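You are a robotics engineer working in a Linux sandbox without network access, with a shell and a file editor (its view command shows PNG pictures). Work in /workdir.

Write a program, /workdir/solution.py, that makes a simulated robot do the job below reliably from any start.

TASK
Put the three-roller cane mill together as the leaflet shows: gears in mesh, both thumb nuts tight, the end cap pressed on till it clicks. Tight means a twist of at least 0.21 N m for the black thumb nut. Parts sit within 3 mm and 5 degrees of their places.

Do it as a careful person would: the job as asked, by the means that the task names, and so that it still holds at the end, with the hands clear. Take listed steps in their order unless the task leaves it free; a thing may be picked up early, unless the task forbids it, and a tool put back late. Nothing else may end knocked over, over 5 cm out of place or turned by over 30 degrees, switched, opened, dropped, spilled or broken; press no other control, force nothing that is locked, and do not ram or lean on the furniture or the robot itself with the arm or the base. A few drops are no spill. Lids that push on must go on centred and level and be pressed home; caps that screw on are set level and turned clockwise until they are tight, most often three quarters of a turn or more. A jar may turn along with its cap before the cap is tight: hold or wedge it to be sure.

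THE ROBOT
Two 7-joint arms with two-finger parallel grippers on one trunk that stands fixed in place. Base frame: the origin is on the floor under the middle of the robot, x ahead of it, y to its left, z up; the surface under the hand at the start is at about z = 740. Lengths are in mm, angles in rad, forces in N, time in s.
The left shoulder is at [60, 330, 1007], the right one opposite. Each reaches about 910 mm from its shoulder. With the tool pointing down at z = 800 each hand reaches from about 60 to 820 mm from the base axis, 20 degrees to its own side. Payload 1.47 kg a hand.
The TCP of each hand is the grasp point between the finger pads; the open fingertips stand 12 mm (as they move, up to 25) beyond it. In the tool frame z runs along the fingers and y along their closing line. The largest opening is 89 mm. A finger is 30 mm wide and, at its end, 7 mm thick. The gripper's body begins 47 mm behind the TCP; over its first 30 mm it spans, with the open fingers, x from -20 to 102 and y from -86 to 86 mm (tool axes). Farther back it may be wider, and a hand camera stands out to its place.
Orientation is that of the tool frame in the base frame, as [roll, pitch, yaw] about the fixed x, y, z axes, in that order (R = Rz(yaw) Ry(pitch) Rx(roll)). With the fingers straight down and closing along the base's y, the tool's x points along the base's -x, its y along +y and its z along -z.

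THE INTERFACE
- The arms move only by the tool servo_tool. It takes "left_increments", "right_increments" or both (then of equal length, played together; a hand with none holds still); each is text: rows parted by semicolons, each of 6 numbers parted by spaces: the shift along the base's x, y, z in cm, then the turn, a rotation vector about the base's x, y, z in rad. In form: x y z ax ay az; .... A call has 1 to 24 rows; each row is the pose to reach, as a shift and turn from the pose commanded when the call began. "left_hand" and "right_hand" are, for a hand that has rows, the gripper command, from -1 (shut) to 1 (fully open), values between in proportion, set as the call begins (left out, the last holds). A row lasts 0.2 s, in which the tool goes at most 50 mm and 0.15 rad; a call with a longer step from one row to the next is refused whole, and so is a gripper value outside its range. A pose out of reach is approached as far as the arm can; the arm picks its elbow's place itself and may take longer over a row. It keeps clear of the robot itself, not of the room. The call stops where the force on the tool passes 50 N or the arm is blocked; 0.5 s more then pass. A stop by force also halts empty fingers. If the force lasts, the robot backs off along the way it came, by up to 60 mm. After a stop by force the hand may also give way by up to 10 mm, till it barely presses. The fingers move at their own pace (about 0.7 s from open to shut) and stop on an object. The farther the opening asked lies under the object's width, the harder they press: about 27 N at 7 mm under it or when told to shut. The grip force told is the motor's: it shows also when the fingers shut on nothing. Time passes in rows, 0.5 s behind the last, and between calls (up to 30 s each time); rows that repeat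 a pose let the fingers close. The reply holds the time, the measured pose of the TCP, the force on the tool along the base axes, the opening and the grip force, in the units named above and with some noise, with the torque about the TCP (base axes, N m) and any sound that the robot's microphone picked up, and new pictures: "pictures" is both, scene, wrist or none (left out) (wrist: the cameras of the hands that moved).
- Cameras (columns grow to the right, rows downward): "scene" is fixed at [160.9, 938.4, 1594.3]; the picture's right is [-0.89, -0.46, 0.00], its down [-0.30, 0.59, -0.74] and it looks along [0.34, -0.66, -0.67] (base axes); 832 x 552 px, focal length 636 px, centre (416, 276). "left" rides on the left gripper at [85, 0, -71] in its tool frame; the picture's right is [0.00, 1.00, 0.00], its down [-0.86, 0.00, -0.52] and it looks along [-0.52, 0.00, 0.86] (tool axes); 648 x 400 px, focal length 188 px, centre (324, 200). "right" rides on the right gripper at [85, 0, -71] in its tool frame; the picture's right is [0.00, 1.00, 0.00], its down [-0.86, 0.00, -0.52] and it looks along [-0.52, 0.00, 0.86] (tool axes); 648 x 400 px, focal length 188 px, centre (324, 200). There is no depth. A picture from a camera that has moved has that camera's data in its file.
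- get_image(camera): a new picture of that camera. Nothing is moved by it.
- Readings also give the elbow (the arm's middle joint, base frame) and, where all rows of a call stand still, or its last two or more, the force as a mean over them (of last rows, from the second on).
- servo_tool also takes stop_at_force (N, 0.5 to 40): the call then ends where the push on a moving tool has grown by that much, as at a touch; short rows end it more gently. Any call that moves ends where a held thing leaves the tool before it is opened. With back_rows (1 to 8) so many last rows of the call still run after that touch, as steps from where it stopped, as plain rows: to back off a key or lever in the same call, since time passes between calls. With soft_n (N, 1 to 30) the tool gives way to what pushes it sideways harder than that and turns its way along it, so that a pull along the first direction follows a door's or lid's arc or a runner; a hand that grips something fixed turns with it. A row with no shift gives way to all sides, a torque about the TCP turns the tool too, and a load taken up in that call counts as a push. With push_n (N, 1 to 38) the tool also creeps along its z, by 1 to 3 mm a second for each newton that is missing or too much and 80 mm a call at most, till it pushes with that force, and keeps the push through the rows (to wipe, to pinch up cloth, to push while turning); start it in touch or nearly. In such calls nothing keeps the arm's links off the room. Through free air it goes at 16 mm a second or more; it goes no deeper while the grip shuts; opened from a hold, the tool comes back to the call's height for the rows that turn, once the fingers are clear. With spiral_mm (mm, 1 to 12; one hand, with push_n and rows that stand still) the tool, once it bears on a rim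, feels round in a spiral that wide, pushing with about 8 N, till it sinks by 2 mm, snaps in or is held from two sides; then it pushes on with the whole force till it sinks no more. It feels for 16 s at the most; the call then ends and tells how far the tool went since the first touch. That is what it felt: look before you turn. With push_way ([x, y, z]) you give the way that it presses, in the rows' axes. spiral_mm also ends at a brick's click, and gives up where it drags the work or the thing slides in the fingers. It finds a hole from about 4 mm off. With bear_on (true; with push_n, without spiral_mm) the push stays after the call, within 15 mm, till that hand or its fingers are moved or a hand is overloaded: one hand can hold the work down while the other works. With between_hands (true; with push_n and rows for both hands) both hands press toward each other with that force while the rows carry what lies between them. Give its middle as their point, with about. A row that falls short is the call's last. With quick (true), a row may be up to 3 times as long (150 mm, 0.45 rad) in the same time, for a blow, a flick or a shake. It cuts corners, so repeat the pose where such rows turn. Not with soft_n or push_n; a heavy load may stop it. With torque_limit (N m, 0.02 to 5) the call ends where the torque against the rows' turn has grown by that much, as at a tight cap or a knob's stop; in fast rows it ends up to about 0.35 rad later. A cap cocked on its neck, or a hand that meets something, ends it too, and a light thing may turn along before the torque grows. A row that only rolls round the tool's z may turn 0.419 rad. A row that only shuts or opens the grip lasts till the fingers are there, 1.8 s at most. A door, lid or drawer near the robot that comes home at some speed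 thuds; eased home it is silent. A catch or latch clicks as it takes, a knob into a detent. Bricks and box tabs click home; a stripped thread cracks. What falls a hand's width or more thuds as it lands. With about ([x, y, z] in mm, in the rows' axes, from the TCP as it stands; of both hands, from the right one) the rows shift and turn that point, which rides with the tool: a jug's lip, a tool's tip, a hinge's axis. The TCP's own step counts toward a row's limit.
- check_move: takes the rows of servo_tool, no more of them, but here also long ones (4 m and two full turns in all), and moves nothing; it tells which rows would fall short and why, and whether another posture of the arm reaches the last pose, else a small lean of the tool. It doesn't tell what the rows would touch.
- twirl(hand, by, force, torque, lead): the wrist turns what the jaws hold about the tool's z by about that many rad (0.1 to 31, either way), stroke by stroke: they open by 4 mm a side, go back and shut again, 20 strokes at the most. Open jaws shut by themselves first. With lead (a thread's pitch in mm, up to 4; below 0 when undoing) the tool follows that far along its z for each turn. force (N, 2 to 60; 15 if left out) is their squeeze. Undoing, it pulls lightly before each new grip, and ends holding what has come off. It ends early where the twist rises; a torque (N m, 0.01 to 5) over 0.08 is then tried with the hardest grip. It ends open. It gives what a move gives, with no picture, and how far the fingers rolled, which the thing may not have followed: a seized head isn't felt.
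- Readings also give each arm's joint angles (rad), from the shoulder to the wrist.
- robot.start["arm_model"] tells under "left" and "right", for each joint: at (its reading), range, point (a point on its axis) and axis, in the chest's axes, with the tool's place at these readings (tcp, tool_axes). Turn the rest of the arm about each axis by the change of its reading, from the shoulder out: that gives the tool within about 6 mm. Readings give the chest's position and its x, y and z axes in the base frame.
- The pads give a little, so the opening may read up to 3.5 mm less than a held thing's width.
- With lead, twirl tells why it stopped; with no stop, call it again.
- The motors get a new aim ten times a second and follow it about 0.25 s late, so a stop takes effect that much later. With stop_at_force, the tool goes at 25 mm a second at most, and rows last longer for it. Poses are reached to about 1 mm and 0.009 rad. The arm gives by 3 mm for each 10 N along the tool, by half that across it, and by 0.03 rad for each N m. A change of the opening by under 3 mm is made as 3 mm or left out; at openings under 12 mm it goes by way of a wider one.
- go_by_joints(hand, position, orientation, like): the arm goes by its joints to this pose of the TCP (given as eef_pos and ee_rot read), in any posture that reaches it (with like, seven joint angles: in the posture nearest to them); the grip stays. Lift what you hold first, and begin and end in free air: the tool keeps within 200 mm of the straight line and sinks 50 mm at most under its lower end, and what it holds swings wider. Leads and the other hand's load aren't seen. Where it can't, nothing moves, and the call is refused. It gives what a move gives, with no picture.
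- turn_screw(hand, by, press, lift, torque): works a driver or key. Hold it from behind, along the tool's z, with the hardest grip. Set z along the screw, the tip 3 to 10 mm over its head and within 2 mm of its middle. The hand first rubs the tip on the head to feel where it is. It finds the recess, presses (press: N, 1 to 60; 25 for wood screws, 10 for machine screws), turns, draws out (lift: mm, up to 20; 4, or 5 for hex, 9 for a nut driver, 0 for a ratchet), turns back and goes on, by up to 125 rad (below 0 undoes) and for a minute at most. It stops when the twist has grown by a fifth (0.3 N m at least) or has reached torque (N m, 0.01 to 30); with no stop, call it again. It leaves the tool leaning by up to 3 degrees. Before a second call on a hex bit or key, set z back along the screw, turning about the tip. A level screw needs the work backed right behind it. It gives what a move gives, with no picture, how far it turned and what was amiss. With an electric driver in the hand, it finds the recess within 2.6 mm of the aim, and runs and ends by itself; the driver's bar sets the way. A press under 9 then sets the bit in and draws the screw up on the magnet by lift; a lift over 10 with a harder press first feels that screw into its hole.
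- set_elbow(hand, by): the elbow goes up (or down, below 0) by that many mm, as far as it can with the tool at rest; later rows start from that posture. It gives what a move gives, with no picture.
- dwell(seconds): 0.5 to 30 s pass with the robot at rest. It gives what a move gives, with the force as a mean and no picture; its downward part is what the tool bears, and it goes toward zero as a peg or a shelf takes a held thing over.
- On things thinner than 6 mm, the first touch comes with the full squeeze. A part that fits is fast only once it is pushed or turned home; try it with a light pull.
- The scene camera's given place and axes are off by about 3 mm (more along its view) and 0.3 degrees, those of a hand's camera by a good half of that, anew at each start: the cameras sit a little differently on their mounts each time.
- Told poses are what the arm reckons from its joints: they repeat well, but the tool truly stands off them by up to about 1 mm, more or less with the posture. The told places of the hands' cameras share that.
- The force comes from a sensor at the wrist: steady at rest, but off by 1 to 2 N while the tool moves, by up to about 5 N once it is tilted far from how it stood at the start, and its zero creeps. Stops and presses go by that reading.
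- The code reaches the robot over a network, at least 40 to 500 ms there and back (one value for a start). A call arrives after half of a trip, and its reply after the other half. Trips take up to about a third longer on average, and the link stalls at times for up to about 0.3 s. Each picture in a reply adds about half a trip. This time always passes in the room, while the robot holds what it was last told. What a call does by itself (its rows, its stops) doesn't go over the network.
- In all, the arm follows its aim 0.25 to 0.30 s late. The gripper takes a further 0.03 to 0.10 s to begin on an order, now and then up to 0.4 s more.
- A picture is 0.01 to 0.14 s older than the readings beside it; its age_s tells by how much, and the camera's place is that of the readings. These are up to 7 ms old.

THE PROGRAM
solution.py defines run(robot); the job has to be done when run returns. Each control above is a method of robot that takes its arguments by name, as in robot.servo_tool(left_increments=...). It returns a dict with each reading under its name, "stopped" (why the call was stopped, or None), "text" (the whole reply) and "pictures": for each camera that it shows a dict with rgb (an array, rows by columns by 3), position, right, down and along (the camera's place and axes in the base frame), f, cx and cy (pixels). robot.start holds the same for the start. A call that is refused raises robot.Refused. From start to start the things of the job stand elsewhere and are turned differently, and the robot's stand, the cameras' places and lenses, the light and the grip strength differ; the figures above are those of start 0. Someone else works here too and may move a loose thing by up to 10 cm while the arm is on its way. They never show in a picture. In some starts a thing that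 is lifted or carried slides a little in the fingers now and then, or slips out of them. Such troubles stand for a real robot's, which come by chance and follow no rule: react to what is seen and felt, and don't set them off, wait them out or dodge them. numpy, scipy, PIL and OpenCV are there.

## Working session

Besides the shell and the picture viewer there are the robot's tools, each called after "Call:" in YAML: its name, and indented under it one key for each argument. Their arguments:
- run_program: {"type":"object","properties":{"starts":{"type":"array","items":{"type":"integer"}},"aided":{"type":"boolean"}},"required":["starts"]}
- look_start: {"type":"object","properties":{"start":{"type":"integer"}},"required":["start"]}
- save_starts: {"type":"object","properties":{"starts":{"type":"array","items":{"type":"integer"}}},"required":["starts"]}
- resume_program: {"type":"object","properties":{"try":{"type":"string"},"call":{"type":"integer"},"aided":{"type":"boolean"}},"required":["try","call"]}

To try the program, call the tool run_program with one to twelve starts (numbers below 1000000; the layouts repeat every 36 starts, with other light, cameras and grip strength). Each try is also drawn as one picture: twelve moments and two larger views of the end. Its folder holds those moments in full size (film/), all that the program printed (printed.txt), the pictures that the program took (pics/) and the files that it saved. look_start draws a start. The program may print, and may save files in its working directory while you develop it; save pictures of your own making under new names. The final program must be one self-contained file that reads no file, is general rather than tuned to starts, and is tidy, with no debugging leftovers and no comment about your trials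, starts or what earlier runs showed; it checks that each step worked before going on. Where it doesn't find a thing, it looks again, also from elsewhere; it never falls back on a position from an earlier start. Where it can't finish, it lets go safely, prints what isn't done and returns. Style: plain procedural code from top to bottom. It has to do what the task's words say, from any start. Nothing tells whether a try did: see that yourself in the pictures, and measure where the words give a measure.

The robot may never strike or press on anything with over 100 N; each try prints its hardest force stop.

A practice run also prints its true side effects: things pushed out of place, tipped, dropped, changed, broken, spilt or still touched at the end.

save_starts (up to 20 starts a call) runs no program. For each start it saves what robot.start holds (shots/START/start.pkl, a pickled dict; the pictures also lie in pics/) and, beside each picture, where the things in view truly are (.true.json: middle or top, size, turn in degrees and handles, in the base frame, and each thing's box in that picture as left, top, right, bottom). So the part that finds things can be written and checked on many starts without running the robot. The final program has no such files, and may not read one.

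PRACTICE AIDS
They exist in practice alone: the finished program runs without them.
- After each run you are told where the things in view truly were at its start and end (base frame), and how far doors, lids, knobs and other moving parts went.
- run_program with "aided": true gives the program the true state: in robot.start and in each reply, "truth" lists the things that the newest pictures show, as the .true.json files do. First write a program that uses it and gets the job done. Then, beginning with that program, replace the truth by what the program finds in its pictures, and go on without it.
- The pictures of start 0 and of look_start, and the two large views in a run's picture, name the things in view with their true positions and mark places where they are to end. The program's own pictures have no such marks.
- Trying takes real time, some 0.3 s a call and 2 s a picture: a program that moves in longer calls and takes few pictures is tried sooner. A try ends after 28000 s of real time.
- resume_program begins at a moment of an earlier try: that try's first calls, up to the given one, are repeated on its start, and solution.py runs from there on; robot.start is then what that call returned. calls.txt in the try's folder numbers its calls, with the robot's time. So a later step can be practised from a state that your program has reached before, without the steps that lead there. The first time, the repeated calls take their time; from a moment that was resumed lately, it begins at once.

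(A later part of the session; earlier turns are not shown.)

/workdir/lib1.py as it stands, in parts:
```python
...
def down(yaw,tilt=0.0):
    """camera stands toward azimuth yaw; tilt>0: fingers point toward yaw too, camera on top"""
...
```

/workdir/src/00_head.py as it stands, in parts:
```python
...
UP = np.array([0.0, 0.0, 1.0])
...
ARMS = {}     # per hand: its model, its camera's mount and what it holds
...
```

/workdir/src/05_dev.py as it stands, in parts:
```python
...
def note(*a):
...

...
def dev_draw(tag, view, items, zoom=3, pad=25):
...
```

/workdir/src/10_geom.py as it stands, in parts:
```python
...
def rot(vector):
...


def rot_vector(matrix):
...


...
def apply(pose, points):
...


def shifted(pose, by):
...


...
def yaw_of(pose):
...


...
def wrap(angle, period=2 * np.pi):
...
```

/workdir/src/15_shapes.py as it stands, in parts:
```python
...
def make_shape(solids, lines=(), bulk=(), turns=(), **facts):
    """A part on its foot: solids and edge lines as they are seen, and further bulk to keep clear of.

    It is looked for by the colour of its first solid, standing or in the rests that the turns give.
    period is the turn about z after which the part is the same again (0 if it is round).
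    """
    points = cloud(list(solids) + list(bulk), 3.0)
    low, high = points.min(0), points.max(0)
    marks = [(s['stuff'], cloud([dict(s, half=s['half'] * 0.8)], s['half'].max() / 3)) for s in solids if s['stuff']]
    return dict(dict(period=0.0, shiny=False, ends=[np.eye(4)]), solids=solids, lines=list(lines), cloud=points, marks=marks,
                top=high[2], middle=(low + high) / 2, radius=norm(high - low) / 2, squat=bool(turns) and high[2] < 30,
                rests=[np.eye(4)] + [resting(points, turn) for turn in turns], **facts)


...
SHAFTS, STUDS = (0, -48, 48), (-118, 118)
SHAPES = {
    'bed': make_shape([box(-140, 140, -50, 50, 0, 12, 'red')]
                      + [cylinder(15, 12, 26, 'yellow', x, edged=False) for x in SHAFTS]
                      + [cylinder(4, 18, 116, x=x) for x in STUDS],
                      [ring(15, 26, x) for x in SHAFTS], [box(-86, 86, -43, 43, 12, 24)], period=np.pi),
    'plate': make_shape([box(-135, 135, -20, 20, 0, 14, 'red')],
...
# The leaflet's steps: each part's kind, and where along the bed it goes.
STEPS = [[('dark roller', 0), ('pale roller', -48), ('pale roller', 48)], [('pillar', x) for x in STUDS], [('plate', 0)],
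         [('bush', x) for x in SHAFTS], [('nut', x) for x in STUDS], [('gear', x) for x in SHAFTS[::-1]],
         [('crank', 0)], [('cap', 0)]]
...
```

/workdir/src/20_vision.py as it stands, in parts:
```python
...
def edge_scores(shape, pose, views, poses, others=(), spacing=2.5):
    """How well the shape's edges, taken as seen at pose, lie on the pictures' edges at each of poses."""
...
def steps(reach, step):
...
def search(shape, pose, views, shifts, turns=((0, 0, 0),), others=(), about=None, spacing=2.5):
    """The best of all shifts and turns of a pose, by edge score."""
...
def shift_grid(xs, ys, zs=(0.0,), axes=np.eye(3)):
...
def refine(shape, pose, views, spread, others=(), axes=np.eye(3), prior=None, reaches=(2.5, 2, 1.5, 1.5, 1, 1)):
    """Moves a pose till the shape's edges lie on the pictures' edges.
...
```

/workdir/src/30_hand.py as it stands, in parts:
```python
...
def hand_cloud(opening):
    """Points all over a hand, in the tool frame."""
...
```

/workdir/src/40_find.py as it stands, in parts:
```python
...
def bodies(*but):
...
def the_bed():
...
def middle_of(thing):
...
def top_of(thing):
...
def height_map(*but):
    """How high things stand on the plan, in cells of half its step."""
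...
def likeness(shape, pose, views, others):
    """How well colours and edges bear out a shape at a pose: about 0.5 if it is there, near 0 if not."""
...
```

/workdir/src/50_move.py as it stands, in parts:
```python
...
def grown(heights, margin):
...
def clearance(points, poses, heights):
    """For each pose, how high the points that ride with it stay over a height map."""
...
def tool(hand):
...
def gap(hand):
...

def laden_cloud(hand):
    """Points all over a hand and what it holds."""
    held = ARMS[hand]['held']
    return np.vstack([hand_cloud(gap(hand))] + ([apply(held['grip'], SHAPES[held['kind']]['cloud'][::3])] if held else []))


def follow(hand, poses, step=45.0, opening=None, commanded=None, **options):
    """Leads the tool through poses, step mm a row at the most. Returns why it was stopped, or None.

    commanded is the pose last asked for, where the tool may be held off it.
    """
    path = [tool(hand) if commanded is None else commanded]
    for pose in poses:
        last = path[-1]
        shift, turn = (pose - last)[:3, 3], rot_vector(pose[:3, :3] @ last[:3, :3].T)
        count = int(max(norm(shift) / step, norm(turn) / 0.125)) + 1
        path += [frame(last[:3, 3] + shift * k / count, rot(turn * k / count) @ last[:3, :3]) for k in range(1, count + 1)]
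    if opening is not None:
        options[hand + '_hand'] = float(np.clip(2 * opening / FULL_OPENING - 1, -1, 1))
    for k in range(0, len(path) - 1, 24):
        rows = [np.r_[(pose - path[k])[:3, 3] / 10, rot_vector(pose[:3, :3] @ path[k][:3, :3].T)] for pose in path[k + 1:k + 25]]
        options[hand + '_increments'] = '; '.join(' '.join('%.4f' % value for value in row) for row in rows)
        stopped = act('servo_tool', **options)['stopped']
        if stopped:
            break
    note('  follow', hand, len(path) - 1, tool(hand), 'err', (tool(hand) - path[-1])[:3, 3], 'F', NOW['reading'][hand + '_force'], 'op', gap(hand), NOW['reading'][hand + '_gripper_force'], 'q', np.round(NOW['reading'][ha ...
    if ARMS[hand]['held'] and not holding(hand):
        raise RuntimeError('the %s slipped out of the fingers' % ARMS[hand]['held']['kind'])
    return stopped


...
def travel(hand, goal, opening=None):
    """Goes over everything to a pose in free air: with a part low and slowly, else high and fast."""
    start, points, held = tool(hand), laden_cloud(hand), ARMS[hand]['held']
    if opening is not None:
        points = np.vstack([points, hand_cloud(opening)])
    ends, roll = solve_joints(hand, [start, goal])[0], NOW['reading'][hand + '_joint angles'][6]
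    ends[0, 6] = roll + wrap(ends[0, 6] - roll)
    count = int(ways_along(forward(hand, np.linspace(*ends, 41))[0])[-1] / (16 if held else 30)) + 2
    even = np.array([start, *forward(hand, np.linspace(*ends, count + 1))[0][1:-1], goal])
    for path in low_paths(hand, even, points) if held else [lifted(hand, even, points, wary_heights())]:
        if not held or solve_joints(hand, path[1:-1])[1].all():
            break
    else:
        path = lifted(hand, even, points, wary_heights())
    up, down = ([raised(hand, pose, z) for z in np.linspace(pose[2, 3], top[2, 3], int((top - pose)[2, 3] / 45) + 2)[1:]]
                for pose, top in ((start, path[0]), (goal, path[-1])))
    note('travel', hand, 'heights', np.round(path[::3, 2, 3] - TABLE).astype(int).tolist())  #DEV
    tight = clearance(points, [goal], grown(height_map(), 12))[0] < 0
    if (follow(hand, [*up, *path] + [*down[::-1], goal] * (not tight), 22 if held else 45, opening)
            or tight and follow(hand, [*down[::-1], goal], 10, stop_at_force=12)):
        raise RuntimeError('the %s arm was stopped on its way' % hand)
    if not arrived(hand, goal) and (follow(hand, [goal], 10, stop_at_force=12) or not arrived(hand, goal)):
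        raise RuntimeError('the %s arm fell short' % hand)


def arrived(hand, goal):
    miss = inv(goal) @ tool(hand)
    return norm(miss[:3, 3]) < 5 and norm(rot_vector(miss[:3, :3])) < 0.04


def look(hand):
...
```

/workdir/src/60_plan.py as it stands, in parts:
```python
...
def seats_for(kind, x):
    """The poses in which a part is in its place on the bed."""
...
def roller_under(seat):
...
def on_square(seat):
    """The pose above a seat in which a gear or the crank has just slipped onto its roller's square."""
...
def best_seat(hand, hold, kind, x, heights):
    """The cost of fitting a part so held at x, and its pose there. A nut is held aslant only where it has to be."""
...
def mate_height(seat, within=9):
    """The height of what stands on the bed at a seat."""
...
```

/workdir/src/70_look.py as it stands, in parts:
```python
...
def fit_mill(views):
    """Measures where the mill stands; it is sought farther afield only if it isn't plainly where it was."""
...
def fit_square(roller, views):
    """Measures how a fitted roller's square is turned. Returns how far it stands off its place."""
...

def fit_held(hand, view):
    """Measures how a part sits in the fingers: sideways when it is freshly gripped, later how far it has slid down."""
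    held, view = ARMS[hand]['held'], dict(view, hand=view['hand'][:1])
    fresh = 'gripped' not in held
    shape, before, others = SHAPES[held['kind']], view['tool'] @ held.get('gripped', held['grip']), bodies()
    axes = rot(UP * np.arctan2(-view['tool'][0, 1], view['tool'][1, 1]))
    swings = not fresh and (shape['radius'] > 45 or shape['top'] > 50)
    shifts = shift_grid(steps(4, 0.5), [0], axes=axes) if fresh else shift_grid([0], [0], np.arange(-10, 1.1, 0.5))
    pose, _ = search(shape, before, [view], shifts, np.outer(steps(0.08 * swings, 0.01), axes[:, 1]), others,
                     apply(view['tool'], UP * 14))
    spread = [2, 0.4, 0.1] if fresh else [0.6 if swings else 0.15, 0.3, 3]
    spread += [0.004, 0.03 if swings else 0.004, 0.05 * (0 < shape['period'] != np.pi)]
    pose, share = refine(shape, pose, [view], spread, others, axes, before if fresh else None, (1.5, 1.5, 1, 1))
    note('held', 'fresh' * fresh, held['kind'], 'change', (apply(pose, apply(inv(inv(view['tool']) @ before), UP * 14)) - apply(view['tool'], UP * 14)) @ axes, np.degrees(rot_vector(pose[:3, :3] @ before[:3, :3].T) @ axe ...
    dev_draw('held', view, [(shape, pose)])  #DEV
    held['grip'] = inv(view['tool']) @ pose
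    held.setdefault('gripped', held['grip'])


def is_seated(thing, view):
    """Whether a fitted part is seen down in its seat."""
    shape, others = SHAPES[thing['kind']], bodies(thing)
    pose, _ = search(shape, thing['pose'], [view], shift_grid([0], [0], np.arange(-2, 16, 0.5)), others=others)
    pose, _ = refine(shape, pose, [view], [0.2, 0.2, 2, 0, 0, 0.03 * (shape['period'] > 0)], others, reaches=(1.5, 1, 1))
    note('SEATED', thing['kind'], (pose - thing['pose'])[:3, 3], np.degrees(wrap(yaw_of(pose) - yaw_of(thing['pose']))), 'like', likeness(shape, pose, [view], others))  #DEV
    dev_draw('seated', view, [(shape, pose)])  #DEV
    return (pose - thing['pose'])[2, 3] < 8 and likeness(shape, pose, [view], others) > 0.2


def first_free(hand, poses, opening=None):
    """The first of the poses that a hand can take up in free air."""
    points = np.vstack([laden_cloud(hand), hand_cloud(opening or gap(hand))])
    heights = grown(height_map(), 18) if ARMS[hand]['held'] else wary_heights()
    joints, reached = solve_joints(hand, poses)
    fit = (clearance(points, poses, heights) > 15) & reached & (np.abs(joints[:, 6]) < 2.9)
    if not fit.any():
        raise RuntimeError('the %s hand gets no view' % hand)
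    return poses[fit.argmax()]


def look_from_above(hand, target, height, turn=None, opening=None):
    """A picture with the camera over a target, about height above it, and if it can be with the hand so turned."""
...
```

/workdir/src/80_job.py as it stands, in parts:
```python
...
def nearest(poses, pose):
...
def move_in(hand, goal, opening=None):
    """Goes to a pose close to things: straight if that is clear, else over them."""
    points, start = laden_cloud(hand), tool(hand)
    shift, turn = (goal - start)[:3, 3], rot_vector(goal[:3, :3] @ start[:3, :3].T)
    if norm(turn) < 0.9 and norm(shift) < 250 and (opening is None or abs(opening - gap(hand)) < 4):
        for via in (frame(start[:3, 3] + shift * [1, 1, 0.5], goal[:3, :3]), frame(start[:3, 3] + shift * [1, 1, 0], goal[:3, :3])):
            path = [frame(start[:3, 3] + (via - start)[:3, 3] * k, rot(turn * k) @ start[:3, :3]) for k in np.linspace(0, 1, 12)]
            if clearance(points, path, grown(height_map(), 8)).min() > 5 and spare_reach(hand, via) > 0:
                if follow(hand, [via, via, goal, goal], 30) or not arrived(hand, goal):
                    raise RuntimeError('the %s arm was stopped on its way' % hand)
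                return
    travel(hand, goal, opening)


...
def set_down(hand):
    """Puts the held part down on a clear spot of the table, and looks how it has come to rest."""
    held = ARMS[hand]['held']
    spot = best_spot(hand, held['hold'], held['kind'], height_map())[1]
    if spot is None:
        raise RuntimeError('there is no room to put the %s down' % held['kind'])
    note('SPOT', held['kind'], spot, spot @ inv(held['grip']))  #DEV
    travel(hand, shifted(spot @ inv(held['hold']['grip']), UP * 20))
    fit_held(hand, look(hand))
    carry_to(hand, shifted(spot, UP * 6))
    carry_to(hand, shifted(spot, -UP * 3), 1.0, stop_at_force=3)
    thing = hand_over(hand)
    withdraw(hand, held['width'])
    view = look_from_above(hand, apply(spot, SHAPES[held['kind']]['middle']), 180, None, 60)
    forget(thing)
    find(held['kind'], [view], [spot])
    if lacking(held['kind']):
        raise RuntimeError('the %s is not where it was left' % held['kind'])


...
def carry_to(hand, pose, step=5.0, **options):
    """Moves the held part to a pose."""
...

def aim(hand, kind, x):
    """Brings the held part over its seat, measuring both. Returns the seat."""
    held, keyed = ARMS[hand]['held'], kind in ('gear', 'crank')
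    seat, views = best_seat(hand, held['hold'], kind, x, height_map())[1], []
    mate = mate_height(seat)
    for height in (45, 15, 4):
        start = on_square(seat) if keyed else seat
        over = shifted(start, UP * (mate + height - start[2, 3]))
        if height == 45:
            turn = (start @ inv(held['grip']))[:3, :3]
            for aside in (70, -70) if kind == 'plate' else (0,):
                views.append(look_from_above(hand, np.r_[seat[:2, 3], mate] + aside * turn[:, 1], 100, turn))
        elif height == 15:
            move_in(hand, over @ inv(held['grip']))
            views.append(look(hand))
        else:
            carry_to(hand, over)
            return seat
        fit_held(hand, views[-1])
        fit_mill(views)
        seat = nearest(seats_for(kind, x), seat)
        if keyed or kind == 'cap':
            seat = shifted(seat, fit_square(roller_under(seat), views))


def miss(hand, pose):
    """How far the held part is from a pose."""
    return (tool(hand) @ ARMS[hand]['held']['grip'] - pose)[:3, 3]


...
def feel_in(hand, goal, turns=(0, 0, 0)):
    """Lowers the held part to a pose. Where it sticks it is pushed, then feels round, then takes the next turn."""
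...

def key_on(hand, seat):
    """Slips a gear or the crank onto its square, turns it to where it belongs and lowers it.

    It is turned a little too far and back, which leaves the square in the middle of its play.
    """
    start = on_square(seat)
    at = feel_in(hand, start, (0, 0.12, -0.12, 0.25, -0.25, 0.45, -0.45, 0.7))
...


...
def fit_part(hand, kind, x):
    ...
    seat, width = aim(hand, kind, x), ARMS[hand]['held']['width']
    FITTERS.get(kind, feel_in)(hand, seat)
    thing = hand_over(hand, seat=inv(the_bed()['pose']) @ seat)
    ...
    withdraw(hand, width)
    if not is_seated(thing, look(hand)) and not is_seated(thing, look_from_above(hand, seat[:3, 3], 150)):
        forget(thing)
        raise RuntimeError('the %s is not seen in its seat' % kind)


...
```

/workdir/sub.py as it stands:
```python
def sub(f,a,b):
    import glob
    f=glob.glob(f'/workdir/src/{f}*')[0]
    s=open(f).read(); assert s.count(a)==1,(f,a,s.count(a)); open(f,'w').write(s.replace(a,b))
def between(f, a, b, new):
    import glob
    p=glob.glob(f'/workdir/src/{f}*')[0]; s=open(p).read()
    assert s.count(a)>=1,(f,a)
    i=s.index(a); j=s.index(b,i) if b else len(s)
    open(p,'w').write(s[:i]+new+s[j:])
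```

```bash
cd /workdir && ./lg 025_start65 'STEP|held|SEATED|LOWER|PUSH|SPIRAL|TROUBLE|FORCE' 200 | head -50; cat dev.py
```

```text
  40.3 #13 STEP pale roller -48 cost 0.01 left 0.00 <624.3 655.6 739.8|0.0 0.0 0.0>
  67.5 #20 held fresh pale roller change [1.19,-0.29,0.01] [-0.07,0.18,0.0] share 0.49 edges 0.50
  79.2 #24 held  pale roller change [0.3,0.01,-10.9] [0.35,2.04,0.01] share 0.43 edges 0.51
  81.4 #26 held  pale roller change [0.32,0.1,-10.66] [0.31,1.82,0.01] share 0.41 edges 0.49
  85.9 #28 LOWER pale roller [0.75,-0.57,0.45]
  89.2 #31 SEATED pale roller [0.18,-0.34,0.35] -0.00 like 0.50
  89.2 #31 STEP pale roller 48 cost 0.04 left 0.00 <592.7 529.5 740.0|0.0 0.0 0.0>
 102.1 #38 held fresh pale roller change [0.49,0.02,0.01] [0.37,0.28,0.0] share 0.37 edges 0.38
 108.7 #41 held  pale roller change [0.86,0.0,-0.95] [-0.14,1.68,-0.0] share 0.45 edges 0.48
 111.3 #43 held  pale roller change [-1.72,0.41,3.19] [-0.39,1.05,-0.01] share 0.51 edges 0.54
 115.4 #45 LOWER pale roller [0.0,0.52,3.32]
 116.9 #46 PUSH [0.3,-0.38,3.12]
 119.8 #49 SEATED pale roller [0.07,-0.34,0.82] 0.00 like 0.58
 119.8 #49 STEP dark roller 0 cost 1.53 left 1.00 <768.5 445.2 739.7|0.0 0.0 0.0>
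 131.3 #56 held fresh dark roller change [-0.12,0.19,0.02] [-0.24,0.11,0.0] share 0.63 edges 0.57
 140.6 #60 held  dark roller change [0.21,0.05,-2.45] [0.08,-3.91,-0.0] share 0.54 edges 0.45
 143.2 #61 TROUBLE the left arm was stopped on its way
 153.5 #65 held  dark roller change [0.26,0.16,2.26] [0.22,2.62,0.0] share 0.84 edges 0.67
 191.3 #81 STEP dark roller 0 cost 0.01 left 0.00 <588.0 510.5 739.3|0.0 0.0 0.0>
 204.5 #88 held fresh dark roller change [0.64,0.11,0.04] [0.1,0.38,-0.0] share 0.59 edges 0.60
 213.4 #92 held  dark roller change [0.35,0.03,-0.01] [-0.1,1.29,-0.0] share 0.71 edges 0.58
 216.2 #94 held  dark roller change [0.42,-0.07,0.38] [-0.02,4.58,-0.0] share 0.48 edges 0.48
 220.8 #96 LOWER dark roller [0.28,0.65,0.62]
 223.3 #99 SEATED dark roller [0.09,-0.06,1.74] -0.00 like 0.47
 223.3 #99 STEP pillar -118 cost 0.03 left 0.00 <453.7 549.5 740.6|0.0 0.0 0.0>
 235.9 #106 held fresh pillar change [-0.25,0.23,-0.06] [0.1,-0.05,0.0] share 0.52 edges 0.46
 248.4 #110 held  pillar change [1.13,-0.03,-0.97] [0.08,0.54,-0.0] share 0.58 edges 0.45
 252.2 #112 held  pillar change [0.98,-0.01,-0.94] [0.14,0.56,-0.0] share 0.62 edges 0.45
 266.7 #116 LOWER pillar [-0.13,0.74,-0.6]
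 269.2 #119 SEATED pillar [-0.24,0.08,-0.79] -0.00 like 0.57
 269.2 #119 STEP pillar 118 cost 0.15 left 0.00 <445.5 316.8 741.1|0.0 0.0 0.0>
 280.3 #126 held fresh pillar change [-0.38,-0.0,-0.07] [0.16,-0.17,0.0] share 0.43 edges 0.44
 286.7 #129 held  pillar change [1.37,-0.02,-1.41] [0.04,0.09,0.0] share 0.74 edges 0.61
 290.5 #131 held  pillar change [1.03,0.08,-1.15] [0.1,0.03,-0.0] share 0.63 edges 0.55
 304.8 #135 LOWER pillar [0.9,0.2,-0.06]
 307.3 #138 SEATED pillar [0.41,0.2,-1.17] 0.00 like 0.50
 329.3 #145 STEP plate 0 cost 0.17 left 0.00 <519.0 266.7 740.3|0.0 0.0 89.7>
 338.9 #152 held fresh plate change [-0.48,0.08,0.04] [0.0,-0.39,-0.0] share 0.61 edges 0.67
 349.4 #157 held  plate change [0.13,-0.04,-0.62] [-0.02,-0.49,-0.0] share 0.56 edges 0.63
 357.4 #159 held  plate change [-0.05,0.08,-0.29] [-0.09,-0.23,-0.0] share 0.63 edges 0.67
 370.8 #162 LOWER plate [0.83,0.16,1.75]
 373.6 #165 SEATED plate [0.7,-0.02,-0.47] 0.08 like 0.79
 373.6 #165 STEP bush 0 cost 0.03 left 0.00 <519.8 612.4 740.4|0.0 0.0 0.0>
 394.6 #172 held fresh bush change [0.58,-0.05,0.04] [0.01,-0.13,0.0] share 0.70 edges 0.58
 405.3 #176 held  bush change [0.05,0.07,0.18] [-0.03,0.01,0.0] share 0.58 edges 0.63
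 408.6 #178 held  bush change [-0.05,0.08,0.16] [0.06,-0.04,-0.0] share 0.59 edges 0.59
 418.9 #181 LOWER bush [0.23,-0.1,1.67]
 421.4 #184 SEATED bush [0.15,-0.19,0.38] 0.00 like 0.75
 421.4 #184 STEP bush -48 cost 9.66 left 1.00 <768.3 227.3 740.8|0.0 0.0 -0.0>
 440.2 #191 held fresh bush change [0.44,0.03,0.03] [0.01,0.0,-0.0] share 0.62 edges 0.56
# offline harness: loads the program's sources
import os
os.environ['OMP_NUM_THREADS']=os.environ['OPENBLAS_NUM_THREADS']='1'
import glob,pickle,json,time,sys
from vt import load,truth
for _f in sorted(glob.glob('/workdir/src/*.py')): exec(compile(open(_f).read(),_f,'exec'))
np.set_printoptions(suppress=True,precision=2,linewidth=170)
KIND={'red mill bed':'bed','pale short roller':'pale roller','dark long roller':'dark roller','brass bush':'bush','yellow gear':'gear','aluminium pillar':'pillar','red bridge plate':'plate','mill crank':'crank','black thumb nut':'nut','green end cap':'cap','wooden rest block':'block'}
def setup(s):
    st=pickle.load(open(f'/workdir/shots/{s}/start.pkl','rb'))
    for h in HANDS: learn_arm(h,st); calibrate(h,st['pictures'][h],st)
    return st
def told(pic): return frame(pic['position'],Rotation.from_matrix(np.c_[pic['right'],pic['down'],pic['along']]).as_matrix())
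def old_view(pic,h,op,tool=None):
    tool=told(pic)@inv(ARMS[h].get('told mount',ARMS[h]['mount'])) if tool is None else tool
    return dict(make_view(pic,tool@ARMS[h]['mount']),tool=tool,hand=[(hand_screen(op),tool)])
def pview(f,op=88.8):
    return old_view(load(f),'left' if 'left' in f.split('/')[-1] else 'right',op)
def draw(view,bodies,zoom=3,pad=12,full=False):
    P=[project(view,outline(s,p,view)[0]) for s,p in bodies]; P=np.vstack(P+[np.zeros((0,2))])
    if full or not len(P): lo,hi=np.array([0,0]),view['size']
    else: lo=np.maximum(P.min(0)-pad,0).astype(int);hi=np.minimum(P.max(0)+pad,view['size']).astype(int)
    im=(255*(np.clip(view['image'][lo[1]:hi[1],lo[0]:hi[0]],0,255)/255)**.75).astype(np.uint8); z=min(zoom,1300/im.shape[1]); im=cv2.resize(im,None,fx=z,fy=z,interpolation=cv2.INTER_CUBIC)
    for p in P: 
        q=np.round((p-lo+.5)*z-.5).astype(int); im[max(q[1],0):q[1]+(2 if z>2.5 else 1),max(q[0],0):q[0]+(2 if z>2.5 else 1)]=(0,255,255)
    return im
def sheet(ims,f='v/m.png',W=1500):
    x=y=h=0;pl=[]
    for i in ims:
        if x+i.shape[1]>W: x=0;y+=h;h=0
        pl.append((x,y));x+=i.shape[1];h=max(h,i.shape[0])
    S=np.zeros((y+h,W,3),np.uint8)
    for i,(x,y) in zip(ims,pl): S[y:y+i.shape[0],x:x+i.shape[1]]=i
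    cv2.imwrite(f,S[...,::-1])
def ortho(view,z=TABLE,res=1.5,x=(150,1000),y=(-450,900)):
    X,Y=np.meshgrid(np.arange(*x,res),np.arange(*y,res),indexing='ij')
    return sample(view['image'],project(view,np.dstack([X,Y,X*0+z])))
def true_things(s,T=None):
    out=[]
    for t in (T or truth(s)):
        k=KIND[t['name']]; c=np.array(t['centre'],float); y=np.radians(t['yaw'])
        if k=='crank': p=upright(*c,y)@frame(turn=(0,np.radians(t['tilt']),0))@frame((-58,0,-31))
        elif t['tilt']>45: p=None
        else: p=upright(c[0],c[1],t['foot_top_z'][0],y)
        out.append(dict(kind=k,pose=p,centre=c,yaw=y,tilt=t['tilt']))
    return out
def runviews(run):
    """name -> view, with the dev facts in view['facts']"""
    d=glob.glob(f'/workdir/runs/{run}*')[0] if not os.path.isdir(f'/workdir/runs/{run}') else f'/workdir/runs/{run}'
    facts=[]
    with open(d+'/views.pkl','rb') as f:
        while True:
            try: facts.append(pickle.load(f))
            except EOFError: break
    pics=[p for p in sorted(glob.glob(d+'/pics/*.png'),key=lambda p:int(p.split('/')[-1].split('_')[0])) if '/000_' not in p and 'scene' not in p]
    out={}
    for a,p in zip(facts,pics[len(pics)-len(facts):]):
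        h=a['hand']; ARMS.setdefault(h,{}).update({'mount':a['mount']@a['error'],'told mount':a['mount']} if 'error' in a else {'mount':a['mount'],'told mount':frame((85,0,-70.6),a['mount'][:3,:3])})
        v=old_view(load(p),h,a['opening'],a.get('tool')); v['name']=a['name']; v['facts']=a; v['file']=p
        if a['held']: v['hand'].append((SHAPES[a['held']['kind']],v['tool']@a['held']['grip']))
        out[int(a['name'].split('_')[0])]=v
    return out
def crop(v,box,z=4,g=.6):
    im=cv2.imread(v['file'])[...,::-1][box[1]:box[3],box[0]:box[2]]
    return cv2.resize((255*(im/255)**g).astype(np.uint8),None,fx=z,fy=z,interpolation=cv2.INTER_CUBIC)
def samp(lines,counts=None):
    if counts is None: counts=[max(2,int(norm(np.diff(l,axis=0),axis=1).sum()/1.0)) for l in lines]
    P,W=zip(*[along_lines([l],norm(np.diff(l,axis=0),axis=1).sum()/n) for l,n in zip(lines,counts)])
    return np.vstack(P),np.vstack(W),counts
def gfit2(build,par,sig,items,rng=(4,3,3,2,2,1.5,1.5,1),zoom=4,show=True):
    """items: (views,pose,psig[,others]); build(D,k)->(solids,lines)"""
    names=list(par); n=len(names)
    x0=np.r_[[par[k] for k in names],np.zeros(6*len(items))]
    s=np.r_[[sig.get(k,sig['*']) for k in names],np.concatenate([i[2] for i in items])]+1e-6; x=x0.copy()
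    def geo(x,k,v,counts=None):
        D=dict(zip(names,x[:n])); so,ex=build(D,k); p=x[n+6*k:n+6*k+6]; T=items[k][1]@frame(p[:3],p[3:])
        if 'cam' in v:
            e=np.array([D.get(v['cam']+a,0)+D.get('c'+a,0) for a in ('x','y','z','rx','ry','rz')])
            T=v['pose']@inv(frame(e[:3],np.radians(e[3:])))@v['back']@T
        eye=apply(inv(T),v['eye']); L=[l for q in so if q['edged'] for l in solid_lines(q,eye)]+ex
        P,W,counts=samp(L,counts); return apply(T,P),W@T[:3,:3].T,counts,so,T
    for r in rng:
        A=[];b=[];ww=[];keep=[]
        for k,it in enumerate(items):
          for v in it[0]:
            P,W,counts,so,T=geo(x,k,v); uv=project(v,P); N=normals(v,P,W)
            ok=~hidden(P,v['eye'],[(dict(solids=so,middle=np.zeros(3),radius=400),T)],-.2)&in_picture(v,uv,6)&~hidden(P,v['eye'],v['hand'][:it[4] if len(it)>4 else 1]+(it[3] if len(it)>3 else []),1)
            d,w=edge_offsets(v,uv,N,r); w=w*ok
            J=np.zeros((len(P),len(x)))
            for j in list(range(n))+list(range(n+6*k,n+6*k+6)):
                if s[j]>1e-5:
                    xx=x.copy(); e=s[j]*.01; xx[j]+=e; J[:,j]=((project(v,geo(xx,k,v,counts)[0])-uv)*N).sum(1)/e
            m=w>0; A.append(J[m]);b.append(d[m]);ww.append(w[m]); keep.append((v,uv[ok],w[ok]))
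        A=np.vstack(A);b=np.concatenate(b);w=np.concatenate(ww)/4
        H=A.T@(A*w[:,None])+np.diag(1/s**2); x=x+np.linalg.solve(H,A.T@(w*b)+(x0-x)/s**2)
    sd=np.sqrt(np.diag(inv(H)))
    print(' '.join(f'{k}={x[j]:.2f}({sd[j]:.2f})' for j,k in enumerate(names)),'rms',np.sqrt((w*b*b).sum()/w.sum()).round(2))
    if show:
        for k in range(len(items)): print('  ',k,x[n+6*k:n+6*k+3].round(2),np.degrees(x[n+6*k+3:n+6*k+6]).round(2))
    ims=[]
    for v,uv,w in keep:
        if not len(uv): continue
        lo=np.maximum(uv.min(0)-10,0).astype(int);hi=np.minimum(uv.max(0)+10,v['size']).astype(int)
        z=min(zoom,740/(hi-lo)[0]); im=crop(v,(*lo,*hi),z,.7)
        for p,q in zip(uv[::2],w[::2]): cv2.circle(im,tuple(np.round((p-lo+.5)*z-.5).astype(int)),1,(0,255,255) if q>.3 else (255,0,255),-1)
        ims.append(im)
    return ims
fmt=_fmt
if os.path.exists('/workdir/v/m.png'): os.remove('/workdir/v/m.png')
NOW['missed']=[]
```

```bash
cd /workdir && cat > t.py <<'E'
import glob,re,collections,numpy as np
R=collections.defaultdict(list); H=collections.defaultdict(list)
for f in sorted(glob.glob('runs/02[1-5]*/log.txt')):
    L=open(f).read().split('\n'); fresh=None
    for i,l in enumerate(L):
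        m=re.search(r'LOWER (.*) \[(.*)\]',l)
        if m:
            z=float(m[2].split(',')[2]); F=re.search(r' F \[(.*?)\]',L[i-1])
            R[m[1]].append((z,'stopped' in L[i-1],float(F[1].split(',')[2]) if F else 0,f[5:16]))
        m=re.search(r'held (fresh)? (.*) change \[(.*?)\] \[(.*?)\].*edges (.*)',l)
        if m:
            if m[1]: fresh=float(m[5])
            elif fresh: H[m[2]].append((round(float(m[5])/fresh,2),float(m[5]),float(m[3].split(',')[2]),float(m[4].split(',')[1]),f[5:16],l.split()[1]))
for k,v in R.items():
    v=[x for x in v if x[0]<4.5]
    print(k,len(v),'z',np.percentile([x[0] for x in v],[0,5,50,95,100]).round(1),'F',np.percentile([x[2] for x in v],[0,5,50,95,100]).round(1),'untouched',[(x[0],x[2]) for x in v if not x[1]][:12])
for k,v in H.items(): print(k,len(v),sorted(v)[:5])
for k,v in H.items(): print(k,'swing',np.percentile([x[3] for x in v],[0,5,50,95,100]).round(1),'slide',np.percentile([x[2] for x in v],[0,5,50,95,100]).round(1))
E
./py t.py
```

```text
pale roller 49 z [-1.5 -0.2  2.   4.2  4.5] F [-3.  -2.9 -2.2 -1.6  1.9] untouched [(-0.21, 1.9), (-1.47, 1.1)]
dark roller 25 z [-2.4 -0.5  0.2  2.7  3.3] F [-3.3 -3.1 -2.4  0.8  2.4] untouched [(-0.45, 1.4), (-2.36, -2.9), (-0.18, 2.4)]
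pillar 50 z [-1.9 -0.8 -0.2  1.5  3.2] F [-0.5 -0.2  0.4  3.8  3.9] untouched [(-0.25, 2.8), (-0.64, 1.7), (-0.14, 1.8), (-0.46, 3.7), (-0.22, 3.0), (-0.44, 2.7), (-0.1, 3.3), (-0.24, 2.4), (-0.38, 2.8), (-1.03, 2.8), (-1.94, 1.6), (-0.62, 3.6)]
plate 18 z [-1.9 -0.9  1.   3.4  4.1] F [-3.2 -3.  -2.   0.8  0.9] untouched [(-0.7, 0.8), (0.24, -0.4), (-0.37, 0.1), (-0.65, 0.9), (-1.92, -0.3)]
bush 78 z [-0.4  0.2  1.   1.9  3.6] F [-0.4 -0.3  0.4  1.   3.6] untouched [(-0.42, 3.6)]
gear 133 z [-4.2 -3.4 -0.4  0.8  1.1] F [-2.  -1.6 -0.3  2.9  3.9] untouched [(-0.36, 3.2), (-2.46, -0.4), (0.24, 3.9), (-3.1, -0.4), (-2.41, -1.6), (-2.34, -2.0), (-3.55, -1.0), (-3.05, -1.3), (-2.4, -1.2), (-3.6, -1.4), (-2.37, -1.3), (-2.66, -1.8)]
crank 48 z [-4.  -3.6 -0.9  2.3  2.7] F [-2.9 -2.6 -1.9 -0.6  0.2] untouched [(-2.83, -0.7), (-2.85, -1.6), (-1.88, -2.0), (-3.55, -2.5), (-2.68, -1.9), (-2.64, -1.0), (-3.83, -2.5), (-1.83, -1.7), (-3.22, -1.2), (-2.64, -1.9), (-3.32, -1.4), (-4.05, -2.0)]
pale roller 129 [(0.14, 0.07, -3.79, -4.67, '025_start53', '#59'), (0.22, 0.11, -5.77, -4.6, '025_start53', '#79'), (0.53, 0.26, -4.7, -4.49, '021_start14', '#100'), (0.56, 0.28, -8.15, -3.26, '025_start53', '#61'), (0.6, 0.3, -0.86, -5.41, '025_start53', '#71')]
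dark roller 62 [(0.75, 0.45, 0.74, 2.97, '025_start52', '#43'), (0.76, 0.47, 0.51, 0.7, '021_start10', '#97'), (0.77, 0.46, -2.71, -4.31, '022_start29', '#62'), (0.78, 0.52, 0.18, 0.8, '025_start58', '#60'), (0.79, 0.45, -2.45, -3.91, '025_start65', '#60')]
pillar 108 [(0.34, 0.18, -0.68, -5.5, '025_start53', '#126'), (0.38, 0.2, -1.36, -5.62, '025_start53', '#124'), (0.8, 0.48, -0.52, 0.82, '021_start14', '#211'), (0.86, 0.43, -0.47, 0.22, '022_start3/', '#96'), (0.87, 0.46, -10.23, 0.83, '025_start55', '#99')]
plate 54 [(0.94, 0.63, -0.62, -0.49, '025_start65', '#157'), (0.95, 0.63, -0.55, -0.28, '025_start51', '#120'), (0.97, 0.64, 0.07, 0.16, '022_start7/', '#117'), (0.97, 0.65, 0.24, -0.08, '022_start20', '#176'), (0.98, 0.58, 0.03, 0.15, '022_start34', '#118')]
bush 174 [(0.69, 0.48, 0.15, -0.06, '021_start28', '#157'), (0.7, 0.48, 0.04, 0.0, '025_start52', '#219'), (0.71, 0.5, -0.52, -0.17, '022_start7/', '#175'), (0.72, 0.48, 0.16, -0.06, '022_start34', '#160'), (0.74, 0.5, 0.29, -0.16, '022_start34', '#141')]
nut 116 [(0.81, 0.47, -0.41, 0.26, '021_start28', '#216'), (0.82, 0.5, -0.33, 0.18, '025_start58', '#228'), (0.84, 0.38, -0.56, 0.15, '025_start57', '#194'), (0.84, 0.49, -0.45, 0.17, '021_start1/', '#220'), (0.88, 0.46, -0.96, 0.04, '021_start11', '#268')]
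gear 170 [(0.65, 0.41, 0.03, 0.08, '025_start53', '#382'), (0.72, 0.41, 0.27, 0.0, '022_start20', '#420'), (0.73, 0.38, 0.03, 0.04, '021_start28', '#267'), (0.74, 0.46, -0.11, 0.17, '025_start57', '#244'), (0.76, 0.39, -0.16, 0.22, '021_start10', '#545')]
crank 54 [(0.56, 0.14, 0.22, 2.92, '021_start26', '#458'), (0.89, 0.47, -0.59, 1.22, '022_start7/', '#319'), (0.95, 0.58, -1.08, 2.03, '025_start65', '#534'), (0.96, 0.45, 0.51, -0.45, '022_start1/', '#450'), (0.98, 0.53, -0.63, -0.23, '021_start28', '#316')]
cap 55 [(0.48, 0.22, -0.02, 0.03, '025_start49', '#356'), (0.65, 0.24, 0.61, -0.02, '022_start14', '#499'), (0.66, 0.31, -0.15, 0.03, '022_start20', '#486'), (0.66, 0.31, -0.06, 0.03, '022_start5/', '#379'), (0.68, 0.34, -0.05, 0.05, '025_start54', '#367')]
pale roller swing [-5.6 -4.2  0.9  2.   3.5] slide [-10.9  -7.    1.1   3.8   4.7]
dark roller swing [-4.3 -1.7  0.8  2.8  4.6] slide [-6.3 -1.2  0.5  1.8  3.4]
pillar swing [-5.6 -0.1  0.3  1.2  1.4] slide [-10.2  -1.3  -0.5   0.2   1.8]
plate swing [-0.5 -0.3 -0.   0.2  0.4] slide [-0.7 -0.6  0.   0.4  0.6]
bush swing [-0.4 -0.2 -0.1  0.   0.2] slide [-3.6 -0.3  0.2  0.4  0.7]
nut swing [-0.1 -0.   0.2  0.3  0.3] slide [-2.3 -1.1 -0.2  0.2  1.5]
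gear swing [-0.1 -0.   0.1  0.2  0.3] slide [-6.9 -0.6 -0.1  0.1  0.3]
crank swing [-2.3 -0.3  0.3  2.   4.8] slide [-1.8 -1.4 -0.2  0.5  1.1]
cap swing [-0.1 -0.   0.   0.   0.1] slide [-0.3 -0.2  0.1  0.4  0.7]
```

```bash
cd /workdir && cp -r src /tmp/src_025 && cat > t.py <<'E'
from sub import *
sub('15', """STEPS = [[('dark roller', 0), ('pale roller', -48), ('pale roller', 48)], [('pillar', x) for x in STUDS], [('plate', 0)],
""", """STEPS = [[('dark roller', 0)], [('pale roller', x) for x in SHAFTS[1:]], [('pillar', x) for x in STUDS], [('plate', 0)],
""")
sub('15', """top=high[2], middle=(low + high) / 2, radius=norm(high - low) / 2, squat=bool(turns) and high[2] < 30,
""", """top=high[2], middle=(low + high) / 2, radius=norm(high - low) / 2, squat=bool(turns) and high[2] < 30,
                tall=high[2] > 50,
""")
between('50', 'def laden_cloud', 'def follow', '''def laden_cloud(hand):
    """Points all over a hand and what it holds; a tall part is taken to have slid down in the fingers."""
    points, held = hand_cloud(gap(hand)), ARMS[hand]['held']
    if not held:
        return points
    shape = SHAPES[held['kind']]
    return np.vstack([points, apply(held['grip'], shape['cloud'][::3]) - 14 * shape['tall'] * tool(hand)[2, :3]])


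''')
between('50', "    tight = clearance(points, [goal]", 'def arrived', '''    go_along(hand, [*up, *path], [*down[::-1], goal], 22 if held else 45, opening)


def go_along(hand, path, descent, step, opening=None):
    """Follows a path in free air, and then a descent; that is made by feel if it ends close to things."""
    goal, points = descent[-1], np.vstack([laden_cloud(hand), hand_cloud(opening or gap(hand))])
    tight = clearance(points, [goal], grown(height_map(), 12))[0] < 0
    if follow(hand, path + descent * (not tight), step, opening) or tight and follow(hand, descent, 10, stop_at_force=12):
        raise RuntimeError('the %s arm was stopped on its way' % hand)
    if not arrived(hand, goal) and (follow(hand, [goal], 10, stop_at_force=12) or not arrived(hand, goal)):
        raise RuntimeError('the %s arm fell short' % hand)


''')
sub('80', """                if follow(hand, [via, via, goal, goal], 30) or not arrived(hand, goal):
                    raise RuntimeError('the %s arm was stopped on its way' % hand)
                return
""", """                go_along(hand, [via, via], [goal, goal], 30)
                return
""")
between('70', 'def fit_held', 'def first_free', '''def fit_held(hand, view):
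    """Measures how a part sits in the fingers: sideways when it is freshly gripped, later how it has slid and swung.

    Returns False if it has swung too far for that.
    """
    held, view = ARMS[hand]['held'], dict(view, hand=view['hand'][:1])
    fresh = 'gripped' not in held
    shape, before, others = SHAPES[held['kind']], view['tool'] @ held.get('gripped', held['grip']), bodies()
    axes = rot(UP * np.arctan2(-view['tool'][0, 1], view['tool'][1, 1]))
    swings = not fresh and (shape['radius'] > 45 or shape['tall'])
    slides = shift_grid([0], [0], np.arange(-18 if shape['tall'] else -10, 1.1, 0.5))
    pose, _ = search(shape, before, [view], shift_grid(steps(4, 0.5), [0], axes=axes) if fresh else slides,
                     np.outer(steps(0.14 * swings, 0.01), axes[:, 1]), others, apply(view['tool'], UP * 14))
    spread = [2, 0.4, 0.1] if fresh else [0.6 if swings else 0.15, 0.3, 3]
    spread += [0.004, 0.03 if swings else 0.004, 0.05 * (0 < shape['period'] != np.pi)]
    pose, share = refine(shape, pose, [view], spread, others, axes, before if fresh else None, (1.5, 1.5, 1, 1))
    score = edge_scores(shape, pose, [view], [pose], others)[0]
    note('held', 'fresh' * fresh, held['kind'], 'change', (apply(pose, apply(inv(inv(view['tool']) @ before), UP * 14)) - apply(view['tool'], UP * 14)) @ axes, np.degrees(rot_vector(pose[:3, :3] @ before[:3, :3].T) @ axes), 'share', share, 'edges', score)  #DEV
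    dev_draw('held', view, [(shape, pose)])  #DEV
    held['grip'] = inv(view['tool']) @ pose
    if fresh:
        held.update(gripped=held['grip'], score=score)
    return not swings or score > min(0.32, 0.62 * held['score'])


def seems_seated(thing, view):
    """Whether a view shows a fitted part down in its seat."""
    shape, others = SHAPES[thing['kind']], bodies(thing)
    pose, _ = search(shape, thing['pose'], [view], shift_grid([0], [0], np.arange(-2, 16, 0.5)), others=others)
    pose, _ = refine(shape, pose, [view], [0.2, 0.2, 2, 0, 0, 0.03 * (shape['period'] > 0)], others, reaches=(1.5, 1, 1))
    note('SEATED', thing['kind'], (pose - thing['pose'])[:3, 3], np.degrees(wrap(yaw_of(pose) - yaw_of(thing['pose']))), 'like', likeness(shape, pose, [view], others))  #DEV
    dev_draw('seated', view, [(shape, pose)])  #DEV
    return (pose - thing['pose'])[2, 3] < 9 and likeness(shape, pose, [view], others) > 0.22


def is_seated(hand, thing):
    """Looks at a fitted part from several sides, till two views have shown it in its seat."""
    turn, top = tool(hand)[:3, :3], np.r_[middle_of(thing)[:2], top_of(thing)]
    votes = int(seems_seated(thing, look(hand)))
    for aside in (70, -70, 0):
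        votes += seems_seated(thing, look_from_above(hand, top + aside * turn[:, 1], 120, turn))
        if votes == 2:
            return True
    return False


''')
sub('80', """    travel(hand, shifted(spot @ inv(held['hold']['grip']), UP * 20))
    fit_held(hand, look(hand))
    carry_to(hand, shifted(spot, UP * 6))
    carry_to(hand, shifted(spot, -UP * 3), 1.0, stop_at_force=3)
""", """    travel(hand, shifted(spot @ inv(held['hold']['grip']), UP * 25))
    fit_held(hand, look(hand))
    if not carry_to(hand, shifted(spot, UP * 6), stop_at_force=8):
        carry_to(hand, shifted(spot, -UP * 16), 1.0, stop_at_force=3)
""")
between('80', 'def aim', 'def miss', '''def aim(hand, kind, x):
    """Brings the held part over its seat, measuring both. A pale roller comes down well clear of the dark one."""
    held, keyed = ARMS[hand]['held'], kind in ('gear', 'crank')
    seat, views = best_seat(hand, held['hold'], kind, x, height_map())[1], []
    mate, outside = mate_height(seat), 6 * np.sign(x) * the_bed()['pose'][:3, 0] * (kind == 'pale roller')
    for height in (45, 15, 4):
        start = on_square(seat) if keyed else seat
        over = shifted(start, UP * (mate + height - start[2, 3]))
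        if height == 45:
            turn = (start @ inv(held['grip']))[:3, :3]
            for aside in (70, -70) if kind == 'plate' else (0,):
                views.append(look_from_above(hand, np.r_[seat[:2, 3], mate] + aside * turn[:, 1], 100, turn))
        elif height == 15:
            move_in(hand, shifted(over, outside) @ inv(held['grip']))
            views.append(look(hand))
        else:
            carry_to(hand, over, stop_at_force=8)
            return seat
        if not fit_held(hand, views[-1]):
            raise RuntimeError('the %s has shifted in the fingers' % kind)
        fit_mill(views)
        seat = nearest(seats_for(kind, x), seat)
        if keyed or kind == 'cap':
            seat = shifted(seat, fit_square(roller_under(seat), views))


''')
sub('80', '''def key_on(hand, seat):''', '''def set_in(hand, seat):
    """Lowers a part into its seat till it is felt to bear on it."""
    at = feel_in(hand, seat)
    if miss(hand, at)[2] < 0 and not carry_to(hand, shifted(at, -UP * 20), 1.0, stop_at_force=3):
        raise RuntimeError('the %s does not meet its seat' % ARMS[hand]['held']['kind'])
    note('BEARS', miss(hand, at))  #DEV


def key_on(hand, seat):''')
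sub('80', "FITTERS.get(kind, feel_in)", "FITTERS.get(kind, set_in)")
sub('80', "    if not is_seated(thing, look(hand)) and not is_seated(thing, look_from_above(hand, seat[:3, 3], 150)):\n", "    if not is_seated(hand, thing):\n")
E
./py t.py && cat theld.py | head -30; cat tplan.py
```

```text
from dev import *
for run in sys.argv[2:]:
    V=runviews(run); ks=sorted(V); last=None; line=''
    print(run, 'mount err', ARMS['left']['mount error'][:3,3].round(1))
    for k in ks:
        v=V[k]; h=v['facts']['held']
        if not h or h['kind'] not in sys.argv[1]: 
            if line: print(line)
            line=''; continue
        sh=SHAPES[h['kind']]; pose=v['tool']@h['grip']; c=apply(pose,sh['middle'])
        U=[u for u in v['facts']['truth'] or [] if KIND.get(u['name'])==h['kind']]
        if not U: continue
        u=min(U,key=lambda u:norm(u['centre']-c)); axes=rot(UP*np.arctan2(-v['tool'][0,1],v['tool'][1,1]))
        if norm(u['centre']-c)>15: continue
        line=(line or '  %d %s'%(k,h['kind']))+' | %s t%.0f/%.1f'%(((c-u['centre'])@axes).round(1),u['tilt'],np.degrees(lean_of(pose)))
from dev import *
KIND['wooden roller holder']='rack'
def layout(s):
    st=setup(s); NOW['reading']=st; THINGS.clear()
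    for t in true_things(s):
        k=t['kind']; p=t['pose']
        if p is None: 
            sh=SHAPES[k]; p=frame(t['centre'],UP*(t['yaw']+np.pi/2))@frame(turn=LYING)@frame(-sh['middle'])
        THINGS.append(dict(kind=k,pose=p))
    V=[hand_view(h,st['pictures'][h],st) for h in HANDS]
    for k in SHAPES:
        if lacking(k): find(k,V)
    NOW['table']=table_extent(); bed=the_bed(); bed['pose']=nearest(alike(bed['pose'],np.pi),upright(0,0,0,-np.pi/2))
def dry(s):
    out=[]
    for step in STEPS:
        for _ in range(8):
            if not open_seats(step): break
            wanted=dict(open_seats(step)[::-1]); cost,thing=np.inf,None
            for one in sorted(loose(), key=lambda t: quarter_turns(t['pose'])):
                plan = choose_hold(one, wanted[one['kind']], limit=cost) if one['kind'] in wanted else (np.inf,)
                if plan[0] < cost: cost, hand, hold, thing = *plan, one
            c=[t for t in loose() if t['kind'] in wanted]
            if thing is None and c and _<3:
                o=in_the_way(c[0],wanted[c[0]['kind']])
                if o:
                    _,h,ho=choose_hold(o,None); forget(o); o['pose']=best_spot(h,ho,o['kind'],height_map())[1]; THINGS.append(o); out.append('CLEAR %s for %s'%(o['kind'],c[0]['kind'])); continue
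                t0=time.time(); by=best_slide(c[0]); out.append('SLIDE %s %s %.0fs'%(c[0]['kind'],fmt(by),time.time()-t0))
                if by is not None: c[0]['pose']=shifted(c[0]['pose'],by); continue
            if thing is None:
                k,x=list(wanted.items())[0]; out.append('NO-%s%d'%(k,x)); c=[t for t in loose() if t['kind']==k]
                if c: forget(c[0])
                seat=seats_for(k,x)[0]
            else:
                k=thing['kind']; x=wanted[k]; forget(thing); c,seat=best_seat(hand,hold,k,x,height_map())
                if c==np.inf:
                    p=best_spot(hand,hold,k,height_map())[1]; THINGS.append(dict(kind=k,pose=p)); out.append('(%s %s %.0f)'%(k,hand[0],cost))
                    if _==7: out.append('LOOP')
                    continue
                if cost>5: out.append('%s %s %.0f'%(k,hand[0],cost))
            THINGS.append(dict(kind=k,pose=seat,seat=inv(the_bed()['pose'])@seat))
    return out
if __name__=='__main__':
  for s in map(int,sys.argv[1:]):
    t0=time.time(); layout(s); miss_=[k for k in SHAPES if lacking(k)]; b=the_bed()['pose']
    far=max(norm((apply(b,[x,0,0])-ARMS[builder()]['shoulder'])[:2]) for x in STUDS)
    print(s,fmt(b)[:14],'%.0f'%np.degrees(yaw_of(b)),builder()[0],'far %.0f'%far,'unseen',miss_,' '.join(dry(s)),'%.0fs'%(time.time()-t0),flush=True)
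```

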